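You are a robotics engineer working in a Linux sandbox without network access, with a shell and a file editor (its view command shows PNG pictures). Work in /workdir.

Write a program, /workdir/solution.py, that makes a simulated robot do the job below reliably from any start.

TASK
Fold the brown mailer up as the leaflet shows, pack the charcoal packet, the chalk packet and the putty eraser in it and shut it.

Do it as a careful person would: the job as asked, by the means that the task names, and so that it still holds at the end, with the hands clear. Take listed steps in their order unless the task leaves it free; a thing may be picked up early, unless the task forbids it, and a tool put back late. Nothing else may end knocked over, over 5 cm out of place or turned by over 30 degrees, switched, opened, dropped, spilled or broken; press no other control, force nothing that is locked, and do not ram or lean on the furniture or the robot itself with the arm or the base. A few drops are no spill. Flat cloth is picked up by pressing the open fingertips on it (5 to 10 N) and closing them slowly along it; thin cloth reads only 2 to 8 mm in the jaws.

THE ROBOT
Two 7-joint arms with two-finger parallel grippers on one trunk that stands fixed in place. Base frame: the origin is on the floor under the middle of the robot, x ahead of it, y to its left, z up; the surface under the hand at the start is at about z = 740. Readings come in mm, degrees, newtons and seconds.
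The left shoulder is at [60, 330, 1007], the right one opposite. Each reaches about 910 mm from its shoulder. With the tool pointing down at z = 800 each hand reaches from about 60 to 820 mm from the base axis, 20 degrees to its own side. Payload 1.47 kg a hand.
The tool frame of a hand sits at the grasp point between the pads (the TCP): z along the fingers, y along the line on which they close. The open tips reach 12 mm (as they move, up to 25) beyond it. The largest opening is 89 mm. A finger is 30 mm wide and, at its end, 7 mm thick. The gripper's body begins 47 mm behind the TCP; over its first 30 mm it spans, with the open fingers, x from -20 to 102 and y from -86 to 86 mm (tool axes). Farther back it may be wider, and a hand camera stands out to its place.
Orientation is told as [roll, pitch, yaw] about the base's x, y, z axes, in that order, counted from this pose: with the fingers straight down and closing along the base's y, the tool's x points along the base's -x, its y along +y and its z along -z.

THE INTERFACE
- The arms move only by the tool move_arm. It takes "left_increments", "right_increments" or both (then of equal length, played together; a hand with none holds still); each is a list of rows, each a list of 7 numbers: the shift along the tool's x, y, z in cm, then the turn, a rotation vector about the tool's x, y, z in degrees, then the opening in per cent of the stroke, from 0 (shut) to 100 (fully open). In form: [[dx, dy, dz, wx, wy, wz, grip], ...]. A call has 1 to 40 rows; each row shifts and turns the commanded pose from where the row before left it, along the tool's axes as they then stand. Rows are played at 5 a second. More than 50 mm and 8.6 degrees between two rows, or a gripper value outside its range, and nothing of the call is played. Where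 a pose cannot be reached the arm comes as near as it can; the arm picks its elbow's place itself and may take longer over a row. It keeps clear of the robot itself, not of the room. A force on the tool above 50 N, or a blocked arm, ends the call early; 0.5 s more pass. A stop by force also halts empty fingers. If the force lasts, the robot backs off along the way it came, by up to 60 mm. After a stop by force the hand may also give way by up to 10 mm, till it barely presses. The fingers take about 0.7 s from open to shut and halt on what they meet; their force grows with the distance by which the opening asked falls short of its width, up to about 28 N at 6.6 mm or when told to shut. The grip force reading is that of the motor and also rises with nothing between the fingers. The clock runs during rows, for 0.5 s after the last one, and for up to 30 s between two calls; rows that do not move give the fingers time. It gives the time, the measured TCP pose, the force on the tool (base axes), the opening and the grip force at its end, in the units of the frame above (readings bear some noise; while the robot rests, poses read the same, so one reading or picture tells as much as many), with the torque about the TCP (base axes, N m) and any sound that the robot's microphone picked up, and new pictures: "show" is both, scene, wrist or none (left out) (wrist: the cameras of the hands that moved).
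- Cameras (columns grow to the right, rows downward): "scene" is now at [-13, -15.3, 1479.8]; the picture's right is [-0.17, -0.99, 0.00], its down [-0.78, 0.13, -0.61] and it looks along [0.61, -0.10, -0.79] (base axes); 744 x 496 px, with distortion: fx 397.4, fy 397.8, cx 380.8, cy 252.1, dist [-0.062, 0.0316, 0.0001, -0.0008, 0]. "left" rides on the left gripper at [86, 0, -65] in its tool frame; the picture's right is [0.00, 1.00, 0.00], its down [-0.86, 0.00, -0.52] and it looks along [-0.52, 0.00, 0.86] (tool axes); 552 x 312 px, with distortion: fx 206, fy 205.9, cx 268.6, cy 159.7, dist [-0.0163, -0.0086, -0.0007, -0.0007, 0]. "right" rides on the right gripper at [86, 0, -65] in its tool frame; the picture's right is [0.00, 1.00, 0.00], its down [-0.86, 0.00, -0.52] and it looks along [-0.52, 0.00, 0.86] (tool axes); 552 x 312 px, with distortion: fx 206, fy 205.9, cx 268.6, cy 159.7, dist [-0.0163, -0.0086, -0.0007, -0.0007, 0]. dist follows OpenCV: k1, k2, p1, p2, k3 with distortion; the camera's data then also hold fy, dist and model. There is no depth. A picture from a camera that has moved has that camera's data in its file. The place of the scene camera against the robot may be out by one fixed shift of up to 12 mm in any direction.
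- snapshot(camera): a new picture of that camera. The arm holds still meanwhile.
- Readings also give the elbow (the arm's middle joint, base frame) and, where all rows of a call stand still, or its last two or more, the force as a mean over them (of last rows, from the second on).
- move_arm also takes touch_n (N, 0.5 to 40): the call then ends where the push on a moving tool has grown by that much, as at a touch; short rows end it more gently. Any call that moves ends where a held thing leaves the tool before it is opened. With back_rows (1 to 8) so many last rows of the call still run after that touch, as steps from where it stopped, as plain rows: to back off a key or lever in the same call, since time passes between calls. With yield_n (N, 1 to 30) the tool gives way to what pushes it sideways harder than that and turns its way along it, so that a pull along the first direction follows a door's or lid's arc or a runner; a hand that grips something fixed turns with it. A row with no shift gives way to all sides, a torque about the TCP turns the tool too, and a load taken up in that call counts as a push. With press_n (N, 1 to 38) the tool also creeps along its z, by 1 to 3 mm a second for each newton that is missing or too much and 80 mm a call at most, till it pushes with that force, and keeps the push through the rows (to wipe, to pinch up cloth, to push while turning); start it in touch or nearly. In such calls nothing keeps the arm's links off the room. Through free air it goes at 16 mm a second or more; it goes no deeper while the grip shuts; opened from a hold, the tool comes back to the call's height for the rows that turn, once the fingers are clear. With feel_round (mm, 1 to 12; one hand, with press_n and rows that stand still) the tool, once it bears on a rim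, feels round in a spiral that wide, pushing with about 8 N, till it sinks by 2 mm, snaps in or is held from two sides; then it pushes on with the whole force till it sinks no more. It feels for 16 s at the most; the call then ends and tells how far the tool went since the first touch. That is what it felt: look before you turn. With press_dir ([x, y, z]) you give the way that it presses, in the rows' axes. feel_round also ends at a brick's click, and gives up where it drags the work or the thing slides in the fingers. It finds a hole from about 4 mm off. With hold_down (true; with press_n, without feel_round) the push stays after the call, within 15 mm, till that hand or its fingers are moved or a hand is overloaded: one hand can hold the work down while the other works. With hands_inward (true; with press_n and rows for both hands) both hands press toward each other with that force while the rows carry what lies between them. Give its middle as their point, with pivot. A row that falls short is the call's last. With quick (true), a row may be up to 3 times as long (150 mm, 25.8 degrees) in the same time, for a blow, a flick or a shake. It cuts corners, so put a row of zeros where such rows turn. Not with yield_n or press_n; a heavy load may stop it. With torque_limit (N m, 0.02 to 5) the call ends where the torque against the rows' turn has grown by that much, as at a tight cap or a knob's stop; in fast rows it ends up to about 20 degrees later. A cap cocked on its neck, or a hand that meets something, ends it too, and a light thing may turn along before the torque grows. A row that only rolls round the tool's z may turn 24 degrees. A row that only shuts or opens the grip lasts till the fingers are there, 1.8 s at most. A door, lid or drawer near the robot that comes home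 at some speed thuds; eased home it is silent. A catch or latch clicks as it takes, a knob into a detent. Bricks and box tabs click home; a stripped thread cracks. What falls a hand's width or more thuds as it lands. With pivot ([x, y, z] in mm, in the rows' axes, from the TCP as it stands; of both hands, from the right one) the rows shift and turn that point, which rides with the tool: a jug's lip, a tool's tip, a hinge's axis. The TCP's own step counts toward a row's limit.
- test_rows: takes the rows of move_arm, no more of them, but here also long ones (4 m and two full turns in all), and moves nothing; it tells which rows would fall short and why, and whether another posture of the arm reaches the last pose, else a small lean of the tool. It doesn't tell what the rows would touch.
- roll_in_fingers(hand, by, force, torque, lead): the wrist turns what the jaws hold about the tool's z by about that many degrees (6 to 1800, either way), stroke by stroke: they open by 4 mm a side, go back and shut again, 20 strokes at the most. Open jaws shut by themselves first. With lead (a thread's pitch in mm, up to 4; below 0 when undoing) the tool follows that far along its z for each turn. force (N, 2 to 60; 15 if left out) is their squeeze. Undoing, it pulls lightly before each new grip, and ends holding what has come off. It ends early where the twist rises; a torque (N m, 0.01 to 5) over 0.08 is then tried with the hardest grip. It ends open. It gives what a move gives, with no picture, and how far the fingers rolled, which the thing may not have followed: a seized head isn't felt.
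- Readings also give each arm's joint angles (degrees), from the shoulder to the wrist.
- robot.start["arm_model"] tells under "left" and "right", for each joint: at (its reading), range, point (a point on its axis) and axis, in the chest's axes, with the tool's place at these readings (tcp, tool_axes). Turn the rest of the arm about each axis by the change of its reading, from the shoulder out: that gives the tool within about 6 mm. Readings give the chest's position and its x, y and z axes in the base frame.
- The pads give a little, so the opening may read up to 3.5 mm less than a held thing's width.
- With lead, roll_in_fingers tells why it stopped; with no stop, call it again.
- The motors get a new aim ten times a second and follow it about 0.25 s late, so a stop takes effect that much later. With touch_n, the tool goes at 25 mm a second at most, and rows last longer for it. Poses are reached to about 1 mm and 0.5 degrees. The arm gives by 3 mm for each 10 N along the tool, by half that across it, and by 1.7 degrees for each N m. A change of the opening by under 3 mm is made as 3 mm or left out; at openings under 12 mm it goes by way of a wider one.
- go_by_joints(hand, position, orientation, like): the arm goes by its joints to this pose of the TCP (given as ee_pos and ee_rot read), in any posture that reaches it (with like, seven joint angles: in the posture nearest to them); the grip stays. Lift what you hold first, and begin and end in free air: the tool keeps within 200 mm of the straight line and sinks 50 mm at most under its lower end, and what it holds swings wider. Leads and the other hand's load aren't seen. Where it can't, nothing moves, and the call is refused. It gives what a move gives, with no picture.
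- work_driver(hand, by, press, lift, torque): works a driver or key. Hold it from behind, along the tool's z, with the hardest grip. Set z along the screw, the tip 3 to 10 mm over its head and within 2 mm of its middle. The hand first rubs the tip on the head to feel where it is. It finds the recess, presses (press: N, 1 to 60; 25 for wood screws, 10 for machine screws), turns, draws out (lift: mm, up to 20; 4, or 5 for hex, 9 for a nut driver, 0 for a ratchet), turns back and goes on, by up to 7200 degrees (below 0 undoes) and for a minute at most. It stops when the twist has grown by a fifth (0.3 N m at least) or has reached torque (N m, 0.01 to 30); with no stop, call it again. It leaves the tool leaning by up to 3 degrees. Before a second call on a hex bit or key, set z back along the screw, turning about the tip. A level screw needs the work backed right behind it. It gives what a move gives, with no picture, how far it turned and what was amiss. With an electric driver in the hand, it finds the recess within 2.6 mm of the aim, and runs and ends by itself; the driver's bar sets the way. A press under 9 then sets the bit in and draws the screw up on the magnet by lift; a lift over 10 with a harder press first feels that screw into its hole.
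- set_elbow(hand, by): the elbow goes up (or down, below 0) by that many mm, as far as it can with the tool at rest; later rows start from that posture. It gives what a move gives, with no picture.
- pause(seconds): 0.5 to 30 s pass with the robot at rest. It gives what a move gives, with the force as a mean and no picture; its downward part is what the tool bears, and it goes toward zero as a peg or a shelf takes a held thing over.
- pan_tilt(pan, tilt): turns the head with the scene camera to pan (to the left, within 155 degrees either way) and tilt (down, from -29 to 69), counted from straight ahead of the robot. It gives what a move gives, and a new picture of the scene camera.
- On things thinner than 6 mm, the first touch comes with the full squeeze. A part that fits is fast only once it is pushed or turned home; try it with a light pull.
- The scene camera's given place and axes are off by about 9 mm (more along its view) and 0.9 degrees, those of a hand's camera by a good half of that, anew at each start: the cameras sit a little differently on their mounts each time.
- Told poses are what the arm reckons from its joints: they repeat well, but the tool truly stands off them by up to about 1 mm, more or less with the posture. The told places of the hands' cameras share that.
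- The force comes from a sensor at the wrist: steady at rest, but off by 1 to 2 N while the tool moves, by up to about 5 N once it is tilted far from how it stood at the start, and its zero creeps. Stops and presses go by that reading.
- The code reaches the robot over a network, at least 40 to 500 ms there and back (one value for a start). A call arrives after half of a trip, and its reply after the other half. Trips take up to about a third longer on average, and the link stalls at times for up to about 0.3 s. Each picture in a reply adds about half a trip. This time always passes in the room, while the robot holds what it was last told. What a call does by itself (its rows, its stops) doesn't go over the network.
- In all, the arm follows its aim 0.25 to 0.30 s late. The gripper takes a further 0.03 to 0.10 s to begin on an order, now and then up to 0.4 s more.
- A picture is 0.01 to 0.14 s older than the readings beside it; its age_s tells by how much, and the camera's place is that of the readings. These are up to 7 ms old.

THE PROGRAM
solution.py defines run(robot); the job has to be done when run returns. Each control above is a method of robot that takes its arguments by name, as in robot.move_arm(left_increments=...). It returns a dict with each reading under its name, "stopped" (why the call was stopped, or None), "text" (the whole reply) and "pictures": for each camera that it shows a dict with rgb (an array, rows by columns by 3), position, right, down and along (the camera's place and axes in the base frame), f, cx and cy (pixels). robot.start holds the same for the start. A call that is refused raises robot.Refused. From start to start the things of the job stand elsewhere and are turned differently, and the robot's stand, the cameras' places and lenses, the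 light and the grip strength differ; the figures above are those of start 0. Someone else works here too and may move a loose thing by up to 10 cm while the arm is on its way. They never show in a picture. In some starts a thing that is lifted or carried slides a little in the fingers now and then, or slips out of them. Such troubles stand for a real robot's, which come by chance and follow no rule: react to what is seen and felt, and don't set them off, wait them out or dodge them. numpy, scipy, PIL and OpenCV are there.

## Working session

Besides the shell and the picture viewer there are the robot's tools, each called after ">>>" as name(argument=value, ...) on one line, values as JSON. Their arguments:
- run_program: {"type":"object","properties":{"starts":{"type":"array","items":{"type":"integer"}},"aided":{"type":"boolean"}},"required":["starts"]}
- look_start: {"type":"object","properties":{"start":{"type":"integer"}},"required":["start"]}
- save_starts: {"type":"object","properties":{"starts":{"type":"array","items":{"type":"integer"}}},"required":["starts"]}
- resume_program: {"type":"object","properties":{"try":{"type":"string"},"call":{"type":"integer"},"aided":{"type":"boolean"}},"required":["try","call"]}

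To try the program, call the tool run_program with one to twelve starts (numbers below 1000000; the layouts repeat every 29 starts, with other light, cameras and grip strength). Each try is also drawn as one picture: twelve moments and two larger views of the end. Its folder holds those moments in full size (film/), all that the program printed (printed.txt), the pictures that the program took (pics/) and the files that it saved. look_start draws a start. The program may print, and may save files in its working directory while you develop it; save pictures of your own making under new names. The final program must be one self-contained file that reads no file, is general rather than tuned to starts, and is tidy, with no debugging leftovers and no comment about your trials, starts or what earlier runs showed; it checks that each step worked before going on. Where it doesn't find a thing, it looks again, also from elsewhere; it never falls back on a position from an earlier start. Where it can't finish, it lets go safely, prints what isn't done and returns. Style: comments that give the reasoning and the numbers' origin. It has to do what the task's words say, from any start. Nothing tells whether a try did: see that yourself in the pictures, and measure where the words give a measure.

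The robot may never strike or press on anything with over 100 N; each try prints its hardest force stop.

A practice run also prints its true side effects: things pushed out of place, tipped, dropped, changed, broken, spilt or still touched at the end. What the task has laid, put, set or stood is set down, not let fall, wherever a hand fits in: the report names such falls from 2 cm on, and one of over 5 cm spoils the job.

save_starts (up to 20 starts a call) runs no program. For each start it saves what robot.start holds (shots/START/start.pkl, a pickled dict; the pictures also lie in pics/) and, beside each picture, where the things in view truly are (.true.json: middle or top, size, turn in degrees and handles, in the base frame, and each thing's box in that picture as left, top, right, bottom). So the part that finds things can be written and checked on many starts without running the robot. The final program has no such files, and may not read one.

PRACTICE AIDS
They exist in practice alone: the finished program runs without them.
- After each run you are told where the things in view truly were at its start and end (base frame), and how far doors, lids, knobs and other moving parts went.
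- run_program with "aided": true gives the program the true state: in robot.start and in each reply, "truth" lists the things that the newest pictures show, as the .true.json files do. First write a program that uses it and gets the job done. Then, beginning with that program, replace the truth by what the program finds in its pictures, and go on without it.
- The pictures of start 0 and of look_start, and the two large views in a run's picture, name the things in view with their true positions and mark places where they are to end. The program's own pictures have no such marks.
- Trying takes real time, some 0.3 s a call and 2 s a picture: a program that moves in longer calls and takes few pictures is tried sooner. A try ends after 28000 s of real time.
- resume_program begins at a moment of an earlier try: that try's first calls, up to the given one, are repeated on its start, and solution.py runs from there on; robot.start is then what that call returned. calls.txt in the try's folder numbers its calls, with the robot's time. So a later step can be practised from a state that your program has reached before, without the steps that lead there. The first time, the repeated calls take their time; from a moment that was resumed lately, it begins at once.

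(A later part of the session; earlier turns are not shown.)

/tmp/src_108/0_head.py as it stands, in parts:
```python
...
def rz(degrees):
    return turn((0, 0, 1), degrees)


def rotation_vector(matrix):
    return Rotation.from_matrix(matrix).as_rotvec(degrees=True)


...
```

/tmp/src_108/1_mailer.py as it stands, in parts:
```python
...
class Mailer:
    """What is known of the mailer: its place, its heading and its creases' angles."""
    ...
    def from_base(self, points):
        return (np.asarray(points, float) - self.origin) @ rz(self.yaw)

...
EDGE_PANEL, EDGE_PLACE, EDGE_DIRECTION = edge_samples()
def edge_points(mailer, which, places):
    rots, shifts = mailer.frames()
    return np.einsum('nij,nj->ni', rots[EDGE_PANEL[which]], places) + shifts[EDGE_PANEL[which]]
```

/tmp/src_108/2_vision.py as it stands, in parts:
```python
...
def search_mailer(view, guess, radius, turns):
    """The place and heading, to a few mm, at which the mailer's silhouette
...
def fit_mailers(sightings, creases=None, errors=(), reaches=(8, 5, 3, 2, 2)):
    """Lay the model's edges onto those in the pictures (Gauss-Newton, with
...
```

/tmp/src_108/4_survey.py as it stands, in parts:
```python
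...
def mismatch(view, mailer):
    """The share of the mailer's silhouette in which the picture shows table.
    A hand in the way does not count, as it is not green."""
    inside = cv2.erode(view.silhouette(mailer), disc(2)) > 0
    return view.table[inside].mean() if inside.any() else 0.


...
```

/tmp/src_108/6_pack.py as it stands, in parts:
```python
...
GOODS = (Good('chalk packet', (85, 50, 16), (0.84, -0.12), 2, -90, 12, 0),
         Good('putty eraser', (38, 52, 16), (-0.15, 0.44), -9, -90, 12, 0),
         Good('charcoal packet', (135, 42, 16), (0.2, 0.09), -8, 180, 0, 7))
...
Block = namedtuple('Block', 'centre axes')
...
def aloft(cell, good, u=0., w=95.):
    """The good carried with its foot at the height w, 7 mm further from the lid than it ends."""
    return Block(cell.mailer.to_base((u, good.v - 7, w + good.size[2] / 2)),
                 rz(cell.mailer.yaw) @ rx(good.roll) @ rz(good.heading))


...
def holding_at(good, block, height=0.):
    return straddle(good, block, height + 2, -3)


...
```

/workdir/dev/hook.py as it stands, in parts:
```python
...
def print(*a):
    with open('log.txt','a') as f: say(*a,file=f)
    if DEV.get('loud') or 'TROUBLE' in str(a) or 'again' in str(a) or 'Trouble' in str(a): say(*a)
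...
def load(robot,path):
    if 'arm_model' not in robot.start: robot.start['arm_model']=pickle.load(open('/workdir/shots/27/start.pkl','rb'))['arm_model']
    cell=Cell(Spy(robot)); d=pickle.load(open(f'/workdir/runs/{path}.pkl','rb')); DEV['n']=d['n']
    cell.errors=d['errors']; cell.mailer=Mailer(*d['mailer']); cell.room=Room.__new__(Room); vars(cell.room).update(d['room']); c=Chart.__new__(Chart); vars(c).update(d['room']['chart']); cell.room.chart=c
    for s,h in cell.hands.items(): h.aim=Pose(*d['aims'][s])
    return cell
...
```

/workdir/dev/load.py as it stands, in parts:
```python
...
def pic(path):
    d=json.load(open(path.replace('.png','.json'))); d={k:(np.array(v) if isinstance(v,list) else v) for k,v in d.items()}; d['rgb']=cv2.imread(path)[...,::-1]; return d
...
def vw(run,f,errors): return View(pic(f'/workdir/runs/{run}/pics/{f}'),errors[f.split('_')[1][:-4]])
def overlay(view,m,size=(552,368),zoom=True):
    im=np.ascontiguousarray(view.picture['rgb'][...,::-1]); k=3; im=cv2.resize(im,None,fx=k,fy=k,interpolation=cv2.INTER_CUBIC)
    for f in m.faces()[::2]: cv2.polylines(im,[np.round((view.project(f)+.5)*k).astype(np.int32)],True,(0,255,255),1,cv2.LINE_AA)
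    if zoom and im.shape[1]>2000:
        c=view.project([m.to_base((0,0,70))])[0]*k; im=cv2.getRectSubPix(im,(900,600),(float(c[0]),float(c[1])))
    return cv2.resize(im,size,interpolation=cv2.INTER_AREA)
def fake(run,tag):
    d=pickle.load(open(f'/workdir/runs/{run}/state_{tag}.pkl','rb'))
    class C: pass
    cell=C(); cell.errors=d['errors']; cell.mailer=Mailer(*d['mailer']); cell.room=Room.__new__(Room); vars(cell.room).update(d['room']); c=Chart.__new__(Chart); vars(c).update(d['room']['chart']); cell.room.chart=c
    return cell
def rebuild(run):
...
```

```bash
cd /workdir && ls runs/108_start2225/pics | grep png | tr '\n' ' '; echo; cat dev/load.py; cat dev/hook.py; cat b.sh; cat src/2_vision.py
```

```text
000_left.png 000_right.png 000_scene.png 004_scene.png 005_scene.png 009_right.png 010_left.png 011_scene.png 015_right.png 016_left.png 017_scene.png 022_right.png 023_left.png 024_scene.png 034_scene.png 035_right.png 036_left.png 042_scene.png 043_right.png 044_left.png 050_scene.png 051_right.png 052_left.png 066_scene.png 067_right.png 068_left.png 078_scene.png 079_right.png 080_left.png 092_scene.png 093_right.png 094_left.png 102_scene.png 103_right.png 104_left.png 105_scene.png 106_right.png 107_left.png 123_scene.png 124_right.png 125_left.png 134_scene.png 135_right.png 136_left.png 137_scene.png 138_right.png 139_left.png 151_scene.png 152_right.png 153_left.png 158_scene.png 159_right.png 160_left.png 168_scene.png 169_right.png 170_left.png 178_scene.png 179_right.png 180_left.png 187_scene.png 188_right.png 189_left.png 193_scene.png 194_right.png 195_left.png 202_scene.png 203_right.png 204_left.png 212_scene.png 213_right.png 214_left.png 220_scene.png 221_right.png 222_left.png 226_scene.png 227_right.png 228_left.png 233_scene.png 234_right.png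 235_left.png 239_scene.png 240_right.png 241_left.png 248_scene.png 249_right.png 250_left.png 254_scene.png 255_right.png 256_left.png 262_scene.png 263_right.png 264_left.png 272_scene.png 273_right.png 274_left.png 277_scene.png 278_right.png 279_left.png 284_scene.png 285_right.png 286_left.png 290_scene.png 291_right.png 292_left.png 310_scene.png 311_right.png 312_left.png 323_scene.png 324_right.png 325_left.png 342_scene.png 343_right.png 344_left.png 345_scene.png 350_left.png 355_scene.png 360_right.png 362_right.png 364_right.png 370_scene.png 371_right.png 372_left.png 374_right.png 379_right.png 382_scene.png 383_right.png 384_left.png 385_scene.png 390_right.png 392_right.png 394_right.png 400_scene.png 401_right.png 402_left.png 403_scene.png 404_right.png 405_left.png 406_scene.png 407_right.png 408_left.png 415_scene.png 416_right.png 417_left.png 418_scene.png 419_right.png 420_left.png 421_scene.png 422_right.png 423_left.png 426_scene.png 427_right.png 428_left.png 429_scene.png 430_right.png 431_left.png 432_scene.png 433_right.png 434_left.png 437_scene.png 438_right.png 439_left.png 440_scene.png 441_right.png 442_left.png 443_scene.png 444_right.png 445_left.png 
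import glob,pickle,json,numpy as np
np.set_printoptions(precision=1,suppress=True,linewidth=200)
for f in sorted(glob.glob('/workdir/src/*.py')): exec(compile(open(f).read(),f,'exec'))
def shot(s):
    T={}
    for c in ['scene','left','right']:
        for t in json.load(open(f'/workdir/shots/{s}/pics/000_{c}.true.json'))['things']: T[t['name']]=t
    return pickle.load(open(f'/workdir/shots/{s}/start.pkl','rb')),T
def pic(path):
    d=json.load(open(path.replace('.png','.json'))); d={k:(np.array(v) if isinstance(v,list) else v) for k,v in d.items()}; d['rgb']=cv2.imread(path)[...,::-1]; return d
import os
def state(run,tag):
    d=pickle.load(open(f'/workdir/runs/{run}/state_{tag}.pkl','rb')); return d['errors'],Mailer(*d['mailer'])
def pics(run): return sorted((f for f in os.listdir(f'/workdir/runs/{run}/pics') if f.endswith('.png')),key=lambda f:int(f.split('_')[0]))
def vw(run,f,errors): return View(pic(f'/workdir/runs/{run}/pics/{f}'),errors[f.split('_')[1][:-4]])
def overlay(view,m,size=(552,368),zoom=True):
    im=np.ascontiguousarray(view.picture['rgb'][...,::-1]); k=3; im=cv2.resize(im,None,fx=k,fy=k,interpolation=cv2.INTER_CUBIC)
    for f in m.faces()[::2]: cv2.polylines(im,[np.round((view.project(f)+.5)*k).astype(np.int32)],True,(0,255,255),1,cv2.LINE_AA)
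    if zoom and im.shape[1]>2000:
        c=view.project([m.to_base((0,0,70))])[0]*k; im=cv2.getRectSubPix(im,(900,600),(float(c[0]),float(c[1])))
    return cv2.resize(im,size,interpolation=cv2.INTER_AREA)
def fake(run,tag):
    d=pickle.load(open(f'/workdir/runs/{run}/state_{tag}.pkl','rb'))
    class C: pass
    cell=C(); cell.errors=d['errors']; cell.mailer=Mailer(*d['mailer']); cell.room=Room.__new__(Room); vars(cell.room).update(d['room']); c=Chart.__new__(Chart); vars(c).update(d['room']['chart']); cell.room.chart=c
    return cell
def rebuild(run):
    "state pkl (errors, room) of a try made with the final build"
    P=pics(run); P=[p for p in P if int(p.split('_')[0])>3]
    class H:
        def __init__(s,n): s.name=n
        def swing(s,*a): pass
        def pose(s,*a,**k): pass
    class C:
        hands={1:H('right'),-1:H('left')}; errors={c:np.zeros(6) for c in('scene','right','left')}
        def call(s,*a,**k):
            assert 'scene' in P.pop(0)
        def view(s,c):
            f=P.pop(0); assert c in f,(c,f); return vw(run,f,s.errors)
    cell=C(); scenes=[find_blank(cell),*calibrate(cell)]; room=Room(scenes,cell.mailer)
    pickle.dump(dict(n=0,errors=cell.errors,mailer=(cell.mailer.origin,cell.mailer.yaw,{}),room={k:(vars(v) if k=='chart' else v) for k,v in vars(room).items()},aims=None),open(f'/workdir/runs/{run}/state_x.pkl','wb'))
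    return cell

# ======================================================= DEV ONLY (not in the final file)
import pickle,time,traceback
np.set_printoptions(precision=1,suppress=True,linewidth=220)
say=print
def print(*a):
    with open('log.txt','a') as f: say(*a,file=f)
    if DEV.get('loud') or 'TROUBLE' in str(a) or 'again' in str(a) or 'Trouble' in str(a): say(*a)
PIV={'back wall':(0,51.5),'front wall':(0,-51.5),'left outer wall':(-93.2,0),'right outer wall':(93.2,0)}
KEY={'back wall':'back','front wall':'front','lid':'lid','tuck flap':'tuck'}
for _n,_s in(('right',1),('left',-1)):
    for _a,_b in(('outer wall','outer'),('wall top','top'),('inner wall','inner'),('back ear','back ear'),('front ear','front ear'),('lid wing','wing')): KEY[f'{_n} {_a}']=(_b,_s)
def short(k): return k[0].upper() if isinstance(k,str) else 'RL'[k[1]<0]+''.join(w[0] for w in k[0].split())
DEV=dict(n=0,T={},quiet=False,t0=time.time())
def truth_mailer():
    T=DEV['T']
    if 'brown mailer' not in T: return None
    m=T['brown mailer']; ang={KEY[k]:T[k]['now'] for k in KEY if k in T}
    P=[(p,T[k]['pivot'][:2]) for k,p in PIV.items() if k in T]+[((0,0),m['centre'][:2])]
    A,B=np.array([p[0] for p in P],float),np.array([p[1] for p in P],float); a=A-A.mean(0); b=B-B.mean(0)
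    yaw=np.degrees(np.arctan2((a[:,0]*b[:,1]-a[:,1]*b[:,0]).sum(),(a*b).sum())) if len(A)>2 else m['yaw']
    return Mailer([*(B.mean(0)-rz(yaw)[:2,:2]@A.mean(0)),740.],yaw,ang)
def angs(A): return ' '.join(f'{short(k)}{v:.0f}' for k,v in A.items() if abs(v)>=1.5)
def log(cell,tag,*hands):
    t=truth_mailer()
    print(f"[{DEV['n']}] {tag}",*[f'{h.name[0]}{h.tip()}F{h.force()}' for h in hands],(angs(t.angles)+f" d{cell.mailer.from_base(t.origin)[:2]} {wrap(t.yaw-cell.mailer.yaw):.1f}") if t and cell.mailer else '')
class Spy:
    def __init__(s,r): s.r=r; s.start=r.start; s.Refused=r.Refused
    def __getattr__(s,k):
        def f(**a):
            DEV['n']+=1
            try: rep=getattr(s.r,k)(**a)
            except s.r.Refused as e: print('   refused',k,str(e)[:150]); raise
            if 'truth' in rep and rep.get('pictures') and 'scene' in rep['pictures']: DEV['T']={t['name'].replace('brown mailer ',''):t for t in rep['truth']}
            if k=='move_arm':
                for n in('left','right'):
                    if n+'_increments' in a:
                        q=np.array(rep[n+'_joint angles']); room=np.minimum(q-LIM[0],LIM[1]-q)
                        if room.min()<6 or abs(q[1])<8: print(f"   ~{DEV['n']} NEAR {n[0]} {q.round()}",' < '.join(f.name for f in traceback.extract_stack()[-5:-8:-1]))
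            for l in rep['text'].split('\n'):
                if not l.startswith(('time:','left_','right_','chest','head pan','left joints allow','right joints allow','stops so far','taken')) and 'as was asked' not in l and not (k=='test_rows' and OKTEXT in l): print(f"   >{DEV['n']}",k[:4],l[:230])
            return rep
        return f
LIM=np.array([[-175,-116,-175,-3,-175,-95,-175],[175,118,175,181,175,178,175]])
OKTEXT='every row is in reach'
_look=look
def look(cell,*a,**k):
    try: fit=_look(cell,*a,**k)
    except Trouble: log(cell,'LOOK FAILED'); raise
    t=truth_mailer(); bad=' '.join(f'{short(n)}~{cell.mailer.angles[n]:.0f}' for n in fit.sigma if n not in('x','y','yaw') and t and abs(cell.mailer.angles[n]-t.angles.get(n,0))>3)
    if not DEV['quiet']: log(cell,f'look n{fit.count} s{fit.spread:.2f} {bad} |')
    return fit
def save(cell,tag):
    pickle.dump(dict(n=DEV['n'],errors=cell.errors,mailer=(cell.mailer.origin,cell.mailer.yaw,cell.mailer.angles),room=cell.room and {k:(vars(v) if k=='chart' else v) for k,v in vars(cell.room).items()},aims={s:tuple(h.aim) for s,h in cell.hands.items()}),open(f'state_{tag}.pkl','wb'))
    print(f"== {tag} done at call {DEV['n']} t={cell.reply['time']:.0f}s real={time.time()-DEV['t0']:.0f}s")
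def load(robot,path):
    if 'arm_model' not in robot.start: robot.start['arm_model']=pickle.load(open('/workdir/shots/27/start.pkl','rb'))['arm_model']
    cell=Cell(Spy(robot)); d=pickle.load(open(f'/workdir/runs/{path}.pkl','rb')); DEV['n']=d['n']
    cell.errors=d['errors']; cell.mailer=Mailer(*d['mailer']); cell.room=Room.__new__(Room); vars(cell.room).update(d['room']); c=Chart.__new__(Chart); vars(c).update(d['room']['chart']); cell.room.chart=c
    for s,h in cell.hands.items(): h.aim=Pose(*d['aims'][s])
    return cell
def traced(name,*sides):
    f=globals()[name]
    def g(cell,*a,**k):
        r=f(cell,*a,**k); cell.view('scene'); DEV['n']+=0; log(cell,name,*cell.hands.values()); return r
    globals()[name]=g
def steps(cell,*names):
    table=dict(zip(ALL,STEPS))
    for n in names:
        what,step=table[n]
        def wrapped(cell):
            try: step(cell)
            except Trouble as e:
                cell.view('scene'); log(cell,f'TROUBLE {e} @ '+' < '.join(f'{f.name}:{f.lineno}' for f in traceback.extract_tb(e.__traceback__)[:0:-1]),*cell.hands.values()); raise
        if not accomplish(cell,what,wrapped): say('GAVE UP',n); return
        save(cell,n)
    say('ALL DONE')
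_wait=Cell.wait
def wait(cell,s):
    _wait(cell,s)
    if not DEV['quiet']: cell.view('scene'); log(cell,'held',*cell.hands.values())
Cell.wait=wait
def good_err(good,b):
    t=DEV['T'].get(good.name)
    if b is None: return 'None'
    yaw=np.degrees(np.arctan2(b.axes[1,0],b.axes[0,0]))-(90 if good.size[0]<good.size[1] else 0)
    if not t: return f'{b.centre} {yaw:.0f}'
    return f"err{b.centre-t['centre']} {wrap(yaw-t['yaw'],180):.1f} pitch{np.degrees(np.arcsin(b.axes[2,0])):.1f}/{t['tilt']}"
_fit_good=fit_good
def fit_good(cell,view,good,guess,free):
    b=_fit_good(cell,view,good,guess,free)
    if not DEV['quiet']:
        if DEV.get('aided'): cell.view('scene')
        print(f"[{DEV['n']}] fit {good.name[:5]} {free} {good_err(good,b)}", b and cell.mailer.from_base(b.centre))
    return b
_gauge=gauge
def gauge(cell,name,angles,creases=None):
    views=[]; _v=cell.view; cell.view=lambda c:(views.append(_v(c)),views[-1])[1]
    try: a=_gauge(cell,name,angles,creases)
    finally: del cell.view
    ev=[v.card*cell.room.is_bare(v.ground(TABLE))-v.table for v in views]
    S=np.array([[(v.silhouette(Mailer(cell.mailer.origin,cell.mailer.yaw,{**cell.mailer.angles,name:x}))*e).sum() for v,e in zip(views,ev)] for x in angles]); S-=S[0]
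    log(cell,f'gauge {short(name)}={a} '+' '.join(f'{x}:'+'/'.join(f'{y:.0f}' for y in r) for x,r in list(zip(angles,S))[1:4])+' |'); return a
_grip=Hand.grip
def grip(self,o):
    w=_grip(self,o)
    if w>o+1 or self.reading('grip_force')>2: print(f"[{DEV['n']}] grip {self.name[0]} {o:.0f} -> {w:.1f} {float(self.reading('grip_force')):.0f}N")
    return w
Hand.grip=grip
ALL=('survey','front','back','room','ears','right','left','chalk','eraser','charcoal','tuck','lwing','rwing','lid')
_swing=Hand.swing
def swing(self,pose,path=(),*o):
    a=np.radians(self.reading('joint angles')); _swing(self,pose,path,*o); b=np.radians(self.reading('joint angles'))
    if not self.cell.room: return
    m=self.cell.mailer; P=edge_points(m,slice(None),EDGE_PLACE); best=1e9
    for t in np.linspace(0,1,30):
        p,R,J,_=self.chain.forward(a+t*(b-a)); pts=np.array([(0,45,12),(0,-45,12),(0,0,24),(100,0,-70),(0,80,-55),(0,-80,-55),(-55,0,-90)])@R.T+p
        if p[2]<min(self.chain.forward(a)[0][2],self.chain.forward(b)[0][2])-55: return
        best=min(best,np.linalg.norm(pts[:,None]-P,axis=2).min(),np.linalg.norm(J[3:,None]-P,axis=2).min()-50)
    if best<70: print(f"[{DEV['n']}] swing {self.name[0]} clearance {best:.0f} dq{np.degrees(b-a)}")
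Hand.swing=swing
_look2=look
def look(cell,*a,**k):
    m=cell.mailer.copy(); fit=_look2(cell,*a,**k); d=m.from_base(cell.mailer.origin)[:2]; y=wrap(cell.mailer.yaw-m.yaw)
    if np.hypot(*d)>5 or abs(y)>2.5: print(f'      MOVED {d} {y:.1f}')
    return fit
def dropper(cell,good,u):
    "pick the good up and let it fall in passing at this u"
    hand=cell.hands[RIGHT]; look(cell); o=pick_up(cell,good,find_good(cell,good,True),9)
    try:
        hand.go(holding_at(good,o,28),holding_at(good,aloft(cell,good,230,37)),step=25,holding=True)
        hand.go(holding_at(good,aloft(cell,good,230)),holding_at(good,aloft(cell,good,u)),step=25,holding=True)
        hand.grip(good.size[1]+8)
    except Trouble as e: print('real slip',e)
    hand.sync(); hand.go(rise(hand)); leave_box(hand); goods(cell,f'dropped {good.name} at {u}')
def goods(cell,tag):
    cell.view('scene'); cell.view('right'); m=truth_mailer() or cell.mailer
    say(f"[{DEV['n']}]",tag,*[f"{g.name[:5]}{m.from_base(t['centre'])} y{wrap(t['yaw']-m.yaw,180):.0f} t{t['tilt']}" for g in GOODS for t in [DEV['T'].get(g.name)] if t],'box',cell.mailer.from_base(m.origin)[:2])
_drag=nudge
def nudge(cell,good,block,goal):
    say('drag from',cell.mailer.from_base(block.centre),'to',goal); _drag(cell,good,block,goal); h=cell.hands[RIGHT]; goods(cell,f'dragged tip{h.tip()} F{h.force()}')
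_postures=Hand.postures
def postures(self,path,*o):
    r=_postures(self,path,*o)
    if not r or r[0][0]>8: print(f"[{DEV['n']}] STRAIN {self.name[0]} {r[0][0] if r else -1:.0f}",' < '.join(f.name for f in traceback.extract_stack()[-3:-7:-1]))
    return r
Hand.postures=postures
def loadx(robot,run,n,**angles):
    "resume a final-build try: calibration from its pictures, mailer from the truth"
    if 'arm_model' not in robot.start: robot.start['arm_model']=pickle.load(open('/workdir/shots/27/start.pkl','rb'))['arm_model']
    cell=Cell(Spy(robot)); d=pickle.load(open(f'/workdir/runs/{run}/state_x.pkl','rb')); DEV['n']=n
    cell.errors=d['errors']; cell.room=Room.__new__(Room); vars(cell.room).update(d['room']); c=Chart.__new__(Chart); vars(c).update(d['room']['chart']); cell.room.chart=c
    cell.view('scene'); cell.mailer=truth_mailer(); cell.mailer.origin[2]=d['mailer'][0][2]
    return cell
def show(cell,tag):
    cell.view('scene'); t=truth_mailer(); m=DEV['T']['brown mailer']
    log(cell,f"{tag} z{m['centre'][2]:.1f} t{m.get('tilt')} w{[round(float(h.reading('grip_width')),1) for h in cell.hands.values()]}",*cell.hands.values())
#!/bin/bash
# ./b.sh <<E def run... E  : dev build;  ./b.sh final : final build
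cd /workdir
if [ "$1" = final ]; then cat src/*.py > solution.py; else cat src/*.py dev/hook.py - > solution.py; fi
python3 -m py_compile solution.py && rm -rf __pycache__
# --------------------------------------------------------------------- seeing

def sample(image, points):
    """The image between its pixels, at an array of (column, row)."""
    grid = np.asarray(points, np.float32).reshape(len(points), -1, 2)
    values = cv2.remap(np.asarray(image, np.float32), grid, None, cv2.INTER_LINEAR)
    return values.reshape(np.shape(points)[:-1] + np.shape(image)[2:])


def fill(shape, polygons):
    mask = np.zeros(shape, np.uint8)
    for polygon in polygons:
        cv2.fillPoly(mask, [np.round(np.clip(polygon, -3e3, 3e3) * 16).astype(np.int32)], 1, shift=4)
    return mask


def disc(radius):
    return cv2.getStructuringElement(cv2.MORPH_ELLIPSE, (2 * radius + 1,) * 2)


class View:
    """One picture, with its pixels sorted into card, table and anything else.

    Colour is judged by log(R/G) and log(B/G), which a shadow leaves alone, and
    counted from the table's green in the same picture, which takes out the
    camera's colour cast. Card then lies near (0.35, -0.15), and whatever is
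    white, grey or black near (0.17, 0.11)."""

    def __init__(self, picture, error):
        self.picture = picture
        self.error = error  # of the camera's mount: shift (mm), turn (degrees), in its own axes
        self.axes = np.array([picture['right'], picture['down'], picture['along']], float).T
        self.rgb = cv2.GaussianBlur(np.asarray(picture['rgb'], np.float32), (0, 0), 0.7) + 4
        red, blue = (np.log(self.rgb[..., i] / self.rgb[..., 1]) for i in (0, 2))
        greenness = np.clip(-0.1 - red - blue, 0, 0.2) * (red < 0.05)
        counts, reds, blues = np.histogram2d(red.ravel(), blue.ravel(), 60, [(-.5, .1), (-.4, .2)],
                                             weights=greenness.ravel())
        i, j = np.unravel_index(cv2.GaussianBlur(counts, (0, 0), 2.5).argmax(), counts.shape)
        self.red, self.blue = red - reds[i:i + 2].mean(), blue - blues[j:j + 2].mean()
        self.table = (np.abs(self.red + 0.02) < 0.12) & (np.abs(self.blue + 0.03) < 0.11)
        self.card = (self.red > 0.24) & (self.red < 0.62) & (self.blue < -0.03)

    def camera(self):
        return (self.picture['position'] + self.axes @ self.error[:3],
                self.axes @ Rotation.from_rotvec(self.error[3:], degrees=True).as_matrix())

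    def project(self, points):
        position, axes = self.camera()
        local = (np.asarray(points, float) - position) @ axes
        # Far outside the picture the lens formula would fold back into it.
        x, y = (np.clip(local[..., i] / np.maximum(local[..., 2], 1), -1.6, 1.6) for i in (0, 1))
        p = self.picture
        k1, k2, p1, p2, k3 = p.get('dist', (0,) * 5)
        r2 = x * x + y * y
        radial = 1 + r2 * (k1 + r2 * (k2 + r2 * k3))
        x, y = (x * radial + 2 * p1 * x * y + p2 * (r2 + 2 * x * x),
                y * radial + 2 * p2 * x * y + p1 * (r2 + 2 * y * y))
        return np.stack([p['f'] * x + p['cx'], p.get('fy', p['f']) * y + p['cy']], -1)

    def silhouette(self, mailer):
        return fill(self.card.shape, [self.project(face) for face in mailer.faces()])

    def cast(self, points, z):
        """Where the camera's rays through the points meet the level z."""
        position, _ = self.camera()
        rays = np.asarray(points, float) - position
        return position + rays * ((z - position[2]) / np.minimum(rays[..., 2:], -1e-3))

    def ground(self, z):
        """Where each pixel's ray meets the level z, with the lens's distortion left out."""
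        position, axes = self.camera()
        p = self.picture
        rows, columns = np.indices(self.card.shape)
        rays = np.stack(np.broadcast_arrays(columns - p['cx'], rows - p['cy'], p['f']), -1)
        return self.cast(position + rays @ axes.T, z)


class Chart:
    """A level grid to look at pictures from above: rows run along x, columns along y."""

    def __init__(self, middle, half_size, pitch):
        self.corner, self.pitch = np.array(middle[:2]) - half_size, pitch
        x, y = (self.corner[i] + np.arange(0, 2 * half_size[i], pitch) for i in (0, 1))
        self.points = np.stack(np.broadcast_arrays(x[:, None], y[None, :], middle[2]), -1)

    def warp(self, view, image):
        return sample(image, view.project(self.points))

    def cells(self, points):
        return ((np.asarray(points)[..., :2] - self.corner) / self.pitch)[..., ::-1]

    def place(self, cells):
        return self.corner + np.asarray(cells)[..., ::-1] * self.pitch


def search_mailer(view, guess, radius, turns):
    """The place and heading, to a few mm, at which the mailer's silhouette
    covers most card and is ringed by most table."""
    span = 340  # the blank ends 300 mm from the middle of its base
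    whole = Chart(guess.origin, np.full(2, span + radius), 4)
    stamp = Chart(guess.origin, np.full(2, span), 4)
    evidence = whole.warp(view, view.card * 1. - view.table)
    best, best_score = None, -np.inf
    for angle in turns:
        trial = Mailer(guess.origin, guess.yaw + angle, guess.angles)
        inside = fill(stamp.points.shape[:2],
                      [stamp.cells(view.cast(face, guess.origin[2])) for face in trial.faces()])
        pattern = 2. * inside - cv2.dilate(inside, disc(5))
        scores = cv2.matchTemplate(evidence, pattern.astype(np.float32), cv2.TM_CCORR)
        _, score, _, cell = cv2.minMaxLoc(scores)
        if score > best_score:
            trial.origin[:2] = whole.place(cell) + span
            best, best_score = trial, score
    return best


def match_edges(view, mailer, reach):
    """Pair the model's silhouette edges with steps from card to table, up to
    reach pixels away. Gives the samples' numbers, their places on the blank,
    the edges' normals in the picture and how far along these the steps lie.
    Close to a camera, where the model's own faults look large, the last two are scaled down."""
    which = np.arange(len(EDGE_PANEL))
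    low, high, ahead = (view.project(edge_points(mailer, which, EDGE_PLACE + extra))
                        for extra in (0, UP * CARD, EDGE_DIRECTION))
    normal = (ahead - low) @ [[0, 1], [-1, 0]]
    normal /= np.linalg.norm(normal, axis=1, keepdims=True) + 1e-9
    mask = view.silhouette(mailer)
    normal[sample(mask, low + 3 * normal) > sample(mask, low - 3 * normal)] *= -1
    # Of the two rims of a cut edge, the outer one makes the silhouette.
    upper = ((high - low) * normal).sum(1) > 0
    pixel = np.where(upper[:, None], high, low)

    def across(image, offsets):
        return sample(image, pixel[:, None] + normal[:, None] * np.array(offsets)[:, None])

    clear = (across(mask, (1.7, 3, 4.5)).max(1) < 0.5) & (across(mask, (-1.5, -3)).min(1) > 0.5)
    offsets = np.arange(-reach - 3, reach + 3.1, 0.5)
    card, table, red = (across(image, offsets) for image in (view.card, view.table, view.red))
    # A step has card 2.5 to 3 px before it, table as far behind it, and passes
    # the colour half way between the two in its middle.
    n = len(offsets) - 12
    half = (red[:, :n] + red[:, 12:]) / 2
    before, after = red[:, 6:n + 6] - half, red[:, 7:n + 7] - half
    step = ((card[:, :n] + card[:, 1:n + 1] > 1) & (table[:, 11:n + 11] + table[:, 12:] > 1)
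            & (before >= 0) & (after < 0))
    found = offsets[6:n + 6] + 0.5 * before / np.maximum(before - after, 1e-6)
    nearest = np.where(step, np.abs(found), np.inf).argmin(1)
    keep = clear & step.any(1)
    distance = (pixel * normal).sum(1) + found[which, nearest]
    places = EDGE_PLACE + upper[:, None] * UP * CARD
    scale = np.minimum(np.linalg.norm(edge_points(mailer, which, places) - view.camera()[0], axis=1) / 280, 1)
    return which[keep], places[keep], (normal * scale[:, None])[keep], (distance * scale)[keep]


Fit = namedtuple('Fit', 'mailers count spread sigma')


def fit_mailers(sightings, creases=None, errors=(), reaches=(8, 5, 3, 2, 2)):
    """Lay the model's edges onto those in the pictures (Gauss-Newton, with
    outliers weighted down).

    sightings: (mailer, its views) for each place at which it was seen.
    creases: the angles to fit as well, each with how unsure it is.
    errors: camera errors to fit as well (in place), each with how unsure it is.
    Gives the fitted mailers, the number of edge points that agree, their spread
    in pixels, and how unsure the first mailer's x, y, yaw and creases remain."""
    creases = creases or {}
    mailers = [mailer.copy() for mailer, _ in sightings]
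    unknowns = []  # (container, key, uncertainty)
    for mailer in mailers:
        unknowns += [(mailer.origin, 0, 15), (mailer.origin, 1, 15), (vars(mailer), 'yaw', 6)]
        for name, unsure in creases.items():
            mailer.angles.setdefault(name, 0)
            unknowns.append((mailer.angles, name, unsure))
    unknowns += [(error, i, unsure[i // 3]) for error, unsure in errors for i in range(6)]
    prior = np.array([where[key] for where, key, _ in unknowns], float)
    stiffness = np.array([unsure for _, _, unsure in unknowns], float) ** -2

    def misses():
        return np.concatenate([
            (view.project(edge_points(mailer, which, places)) * normal).sum(1) - distance
            for mailer, view, (which, places, normal, distance) in pairs])

    for reach in reaches:
        pairs = [(mailer, view, match_edges(view, mailer, reach))
                 for mailer, (_, views) in zip(mailers, sightings) for view in views]
        miss = misses()
        slopes = np.empty((len(miss), len(unknowns)))
        for i, (where, key, _) in enumerate(unknowns):
            where[key] += 0.05
            slopes[:, i] = (misses() - miss) / 0.05
            where[key] -= 0.05
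        drift = np.array([where[key] for where, key, _ in unknowns]) - prior
        change = np.zeros(len(unknowns))
        for scale in np.geomspace(reach, 0.7, 6):
            # Neighbouring points err alike, so each counts as good to 1 px only.
            weights = 1 / (1 + ((miss + slopes @ change) / scale) ** 2)
            system = slopes.T * weights @ slopes + np.diag(stiffness)
            change = -np.linalg.solve(system, slopes.T @ (weights * miss) + stiffness * drift)
        for (where, key, _), amount in zip(unknowns, change):
            where[key] += amount
    left = np.abs(miss + slopes @ change)
    sigma = dict(zip(['x', 'y', 'yaw', *creases], np.sqrt(np.diag(np.linalg.inv(system)))))
    return Fit(mailers, int((left < 1.2).sum()), np.median(left) if len(left) else np.inf, sigma)
```

```bash
cd /workdir && cat > /tmp/a.py <<'E'
exec(open('dev/load.py').read())
run='108_start2225'
fs=['370_scene','382_scene','385_scene','390_right','394_right','400_scene','401_right','402_left','426_scene']
ims=[]
for f in fs:
    im=cv2.imread(f'runs/{run}/pics/{f}.png'); im=cv2.resize(im,(600,380)); cv2.putText(im,f,(5,20),0,.7,(0,255,255),2); ims.append(im)
cv2.imwrite('/tmp/v.png',np.vstack([np.hstack(ims[i:i+3]) for i in (0,3,6)]))
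for f in ['374_right','379_right','383_right','390_right','392_right','394_right','401_right']:
    p=pic(f'runs/{run}/pics/{f}.png'); print(f,p['position'],p['along'],p['right'])
E
python /tmp/a.py
```

```text
374_right [342.  127.6 907.5] [ 0.7 -0.  -0.7] [0. 1. 0.]
379_right [354.1 128.2 906.7] [ 0.7 -0.  -0.7] [0. 1. 0.]
383_right [ 307.8 -130.5 1126.2] [ 0.7 -0.  -0.7] [0. 1. 0.]
390_right [731.5 -30.1 990.2] [-0.5 -0.5 -0.7] [ 0.7 -0.7  0. ]
392_right [741.7 -34.3 919.9] [-0.5 -0.5 -0.7] [ 0.7 -0.7 -0. ]
394_right [740.3 -33.5 854.7] [-0.5 -0.5 -0.7] [ 0.7 -0.7 -0. ]
401_right [323.9 -99.3 850.4] [ 0.7 -0.  -0.7] [ 0.  1. -0.]
```

View /tmp/v.png

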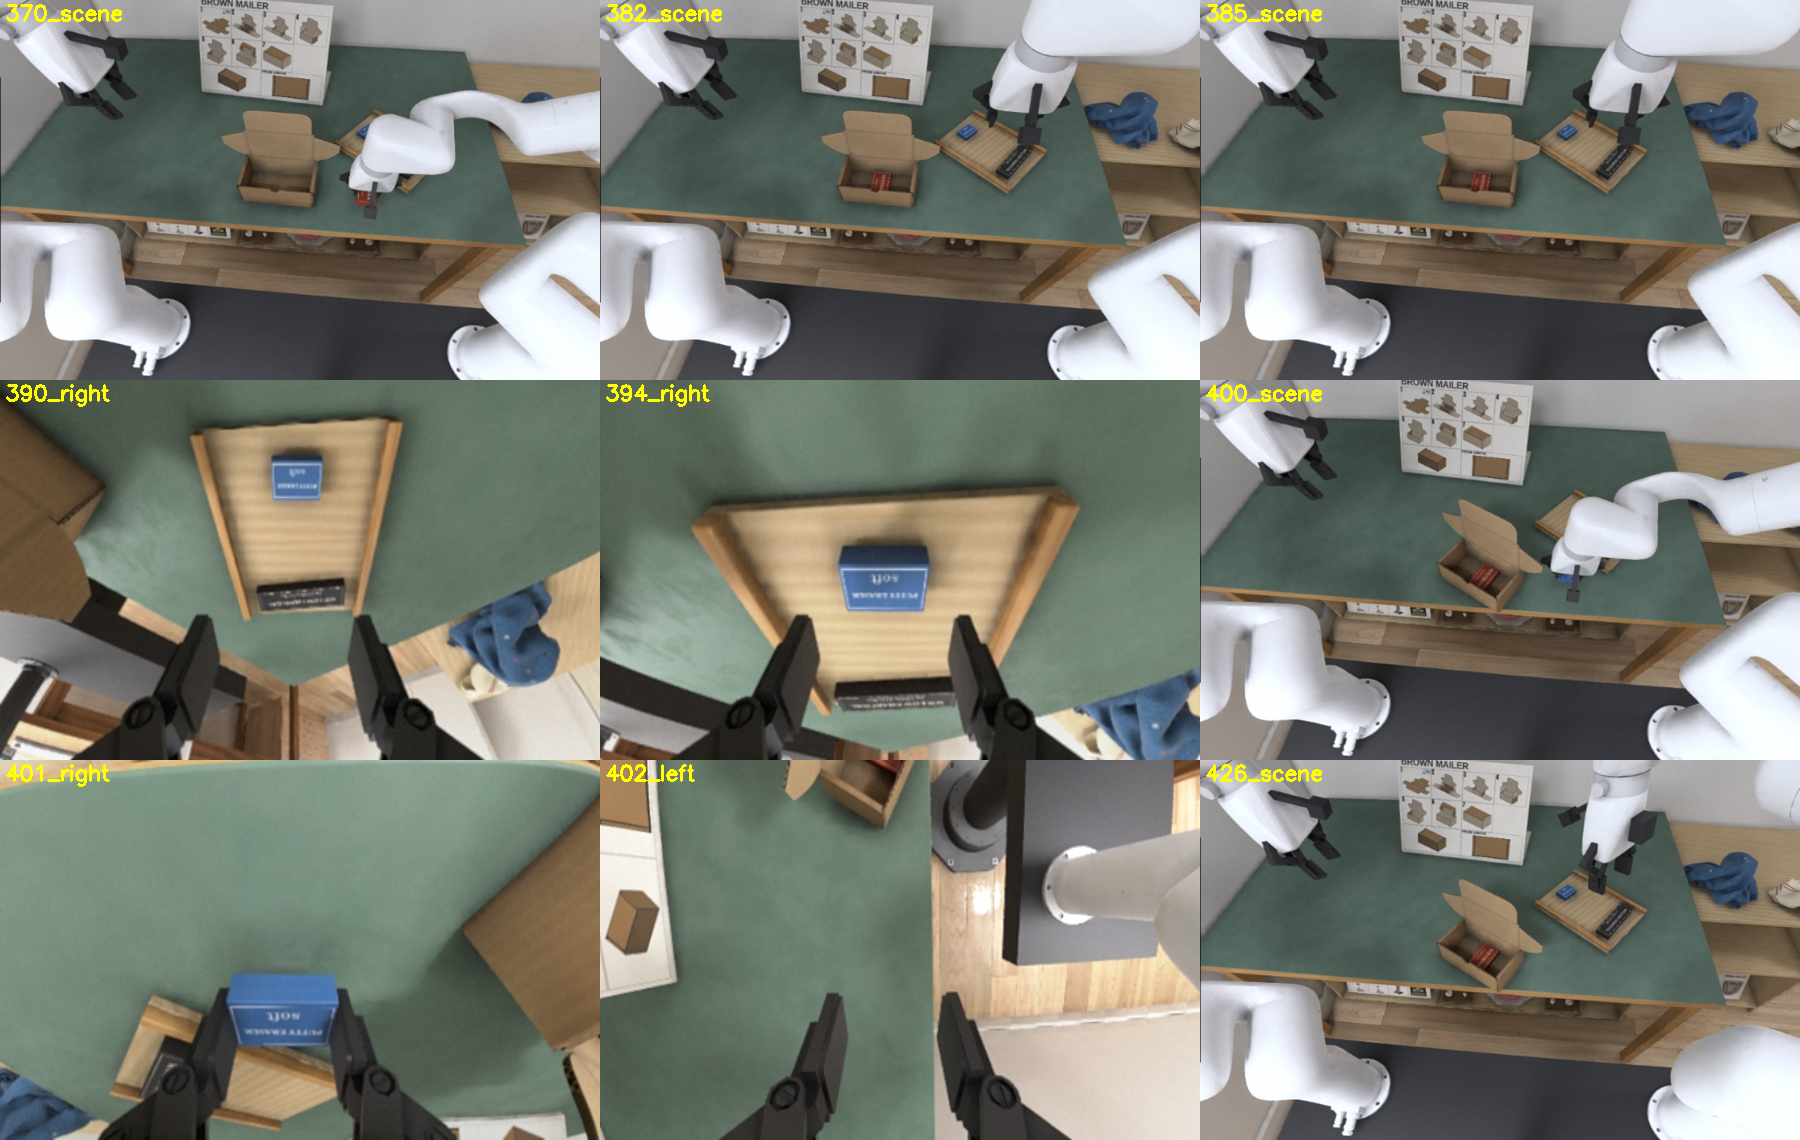

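```bash
cd /workdir && cat > /tmp/a.py <<'E'
exec(open('dev/load.py').read())
run='108_start2225'
cell=rebuild(run); cell=fake(run,'x')
ang={'front':90,'back':90}
for s in (1,-1): ang.update({('front ear',s):90,('back ear',s):90,('outer',s):90,('top',s):90,('inner',s):90})
V=[vw(run,f+'.png',cell.errors) for f in ('382_scene','383_right','384_left')]
g=search_mailer(V[0],Mailer((430,130,cell.mailer.origin[2]),-90,ang),140,np.arange(-45,46,3))
f=fit_mailers([(g,V)]); m=f.mailers[0]; print('before',m.origin,m.yaw,f.count,f.spread)
cell.mailer=m
good=GOODS[1]
p=pic(f'runs/{run}/pics/394_right.png'); yaw=np.degrees(np.arctan2(p['along'][1],p['along'][0]))
for y in (yaw,yaw+180):
  origin=Block(np.array([676,-107,757.]),rz(y))
  a,b=holding_at(good,origin,28),holding_at(good,aloft(cell,good,230,37))
  print('cam from',a.position+a.axes@(86,0,-65))
  spin=rotation_vector(a.axes.T@b.axes)
  E_=edge_points(m,slice(None),EDGE_PLACE)
  for t in np.linspace(0,1,11):
    R=a.axes@Rotation.from_rotvec(spin*t,degrees=True).as_matrix(); P=a.position+t*(b.position-a.position)
    cam=P+np.array([(x,y,z) for y in(-16,16) for x,z in((30,-125),(78,-58),(106,-70),(96,-98))])@R.T
    body=P+np.array([(0,y,-55) for y in(-86,86)])@R.T
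    print(f'{t:.1f}',m.from_base(P),m.from_base(P+R@(100,0,-70)),'cam',np.linalg.norm(cam[:,None]-E_,axis=2).min().round(),'body',np.linalg.norm(body[:,None]-E_,axis=2).min().round())
ims=[]
for fs in (('400_scene','401_right','402_left'),('426_scene','427_right','428_left')):
  V=[vw(run,f+'.png',cell.errors) for f in fs]
  g=search_mailer(V[0],m,140,np.arange(-45,46,3)); f=fit_mailers([(g,V)]); print('search',g.origin,g.yaw,'fit',f.mailers[0].origin,f.mailers[0].yaw,f.count,f.spread,mismatch(V[0],f.mailers[0]))
  ims.append(overlay(V[0],f.mailers[0],(750,500)))
  t=Mailer((411,118,m.origin[2]),-120,ang); f=fit_mailers([(t,V)]); print('truth fit',f.mailers[0].origin,f.mailers[0].yaw,f.count,f.spread,mismatch(V[0],f.mailers[0]))
  ims.append(overlay(V[0],f.mailers[0],(750,500)))
cv2.imwrite('/tmp/v.png',np.vstack([np.hstack(ims[:2]),np.hstack(ims[2:])]))
E
python /tmp/a.py
```

```text
before [451.5 126.3 740. ] -92.11204307983651 453 0.3555205369193508
cam from [ 607.7 -183.3  849.6]
0.0 [228.5 229.9  63.9] [314.9 158.1 111.5] cam 177.0 body 110.0
0.1 [228.6 204.8  63.9] [308.4 125.7 111.5] cam 155.0 body 88.0
0.2 [228.8 179.8  63.9] [301.3  94.  111.5] cam 135.0 body 67.0
0.3 [228.9 154.7  63.9] [293.7  62.9 111.5] cam 118.0 body 47.0
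0.4 [229.1 129.6  63.9] [285.5  32.5 111.5] cam 106.0 body 28.0
0.5 [229.2 104.6  63.9] [277.    2.8 111.5] cam 100.0 body 13.0
0.6 [229.4  79.5  63.9] [268.  -26.  111.5] cam 100.0 body 17.0
0.7 [229.5  54.4  63.9] [258.8 -54.1 111.5] cam 107.0 body 33.0
0.8 [229.7  29.4  63.9] [249.3 -81.3 111.5] cam 118.0 body 50.0
0.9 [229.8   4.3  63.9] [ 239.7 -107.6  111.5] cam 133.0 body 66.0
1.0 [230.  -20.8  63.9] [ 230.  -133.1  111.5] cam 136.0 body 65.0
cam from [744.3 -30.7 849.6]
0.0 [221.2 236.   63.9] [134.7 307.8 111.5] cam 210.0 body 125.0
0.1 [222.1 210.3  63.9] [121.7 260.9 111.5] cam 173.0 body 90.0
0.2 [222.9 184.6  63.9] [113.8 211.4 111.5] cam 135.0 body 68.0
0.3 [223.8 158.9  63.9] [111.5 160.5 111.5] cam 91.0 body 68.0
0.4 [224.7 133.3  63.9] [114.9 109.6 111.5] cam 43.0 body 85.0
0.5 [225.6 107.6  63.9] [123.9  59.9 111.5] cam 15.0 body 109.0
0.6 [226.5  81.9  63.9] [138.1  12.6 111.5] cam 17.0 body 92.0
0.7 [227.4  56.3  63.9] [156.8 -31.2 111.5] cam 58.0 body 49.0
0.8 [228.2  30.6  63.9] [179.1 -70.5 111.5] cam 79.0 body 8.0
0.9 [229.1   4.9  63.9] [ 203.9 -104.6  111.5] cam 107.0 body 40.0
1.0 [230.  -20.8  63.9] [ 230.  -133.1  111.5] cam 136.0 body 65.0
search [399.5 122.3 740. ] -122.11204307983651 fit [409.6 120.2 740. ] -120.08727760998705 191 0.4448164528735631 0.011632341723874905
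truth fit [409.7 120.1 740. ] -119.99015735062353 189 0.44528191251844773 0.01239866475917978
search [399.5 122.3 740. ] -122.11204307983651 fit [409.4 120.4 740. ] -120.45848551954275 193 0.5364431521168705 0.0054519368723099
truth fit [409.4 120.4 740. ] -120.4643814919145 193 0.5291684811040573 0.005463433336528324
```

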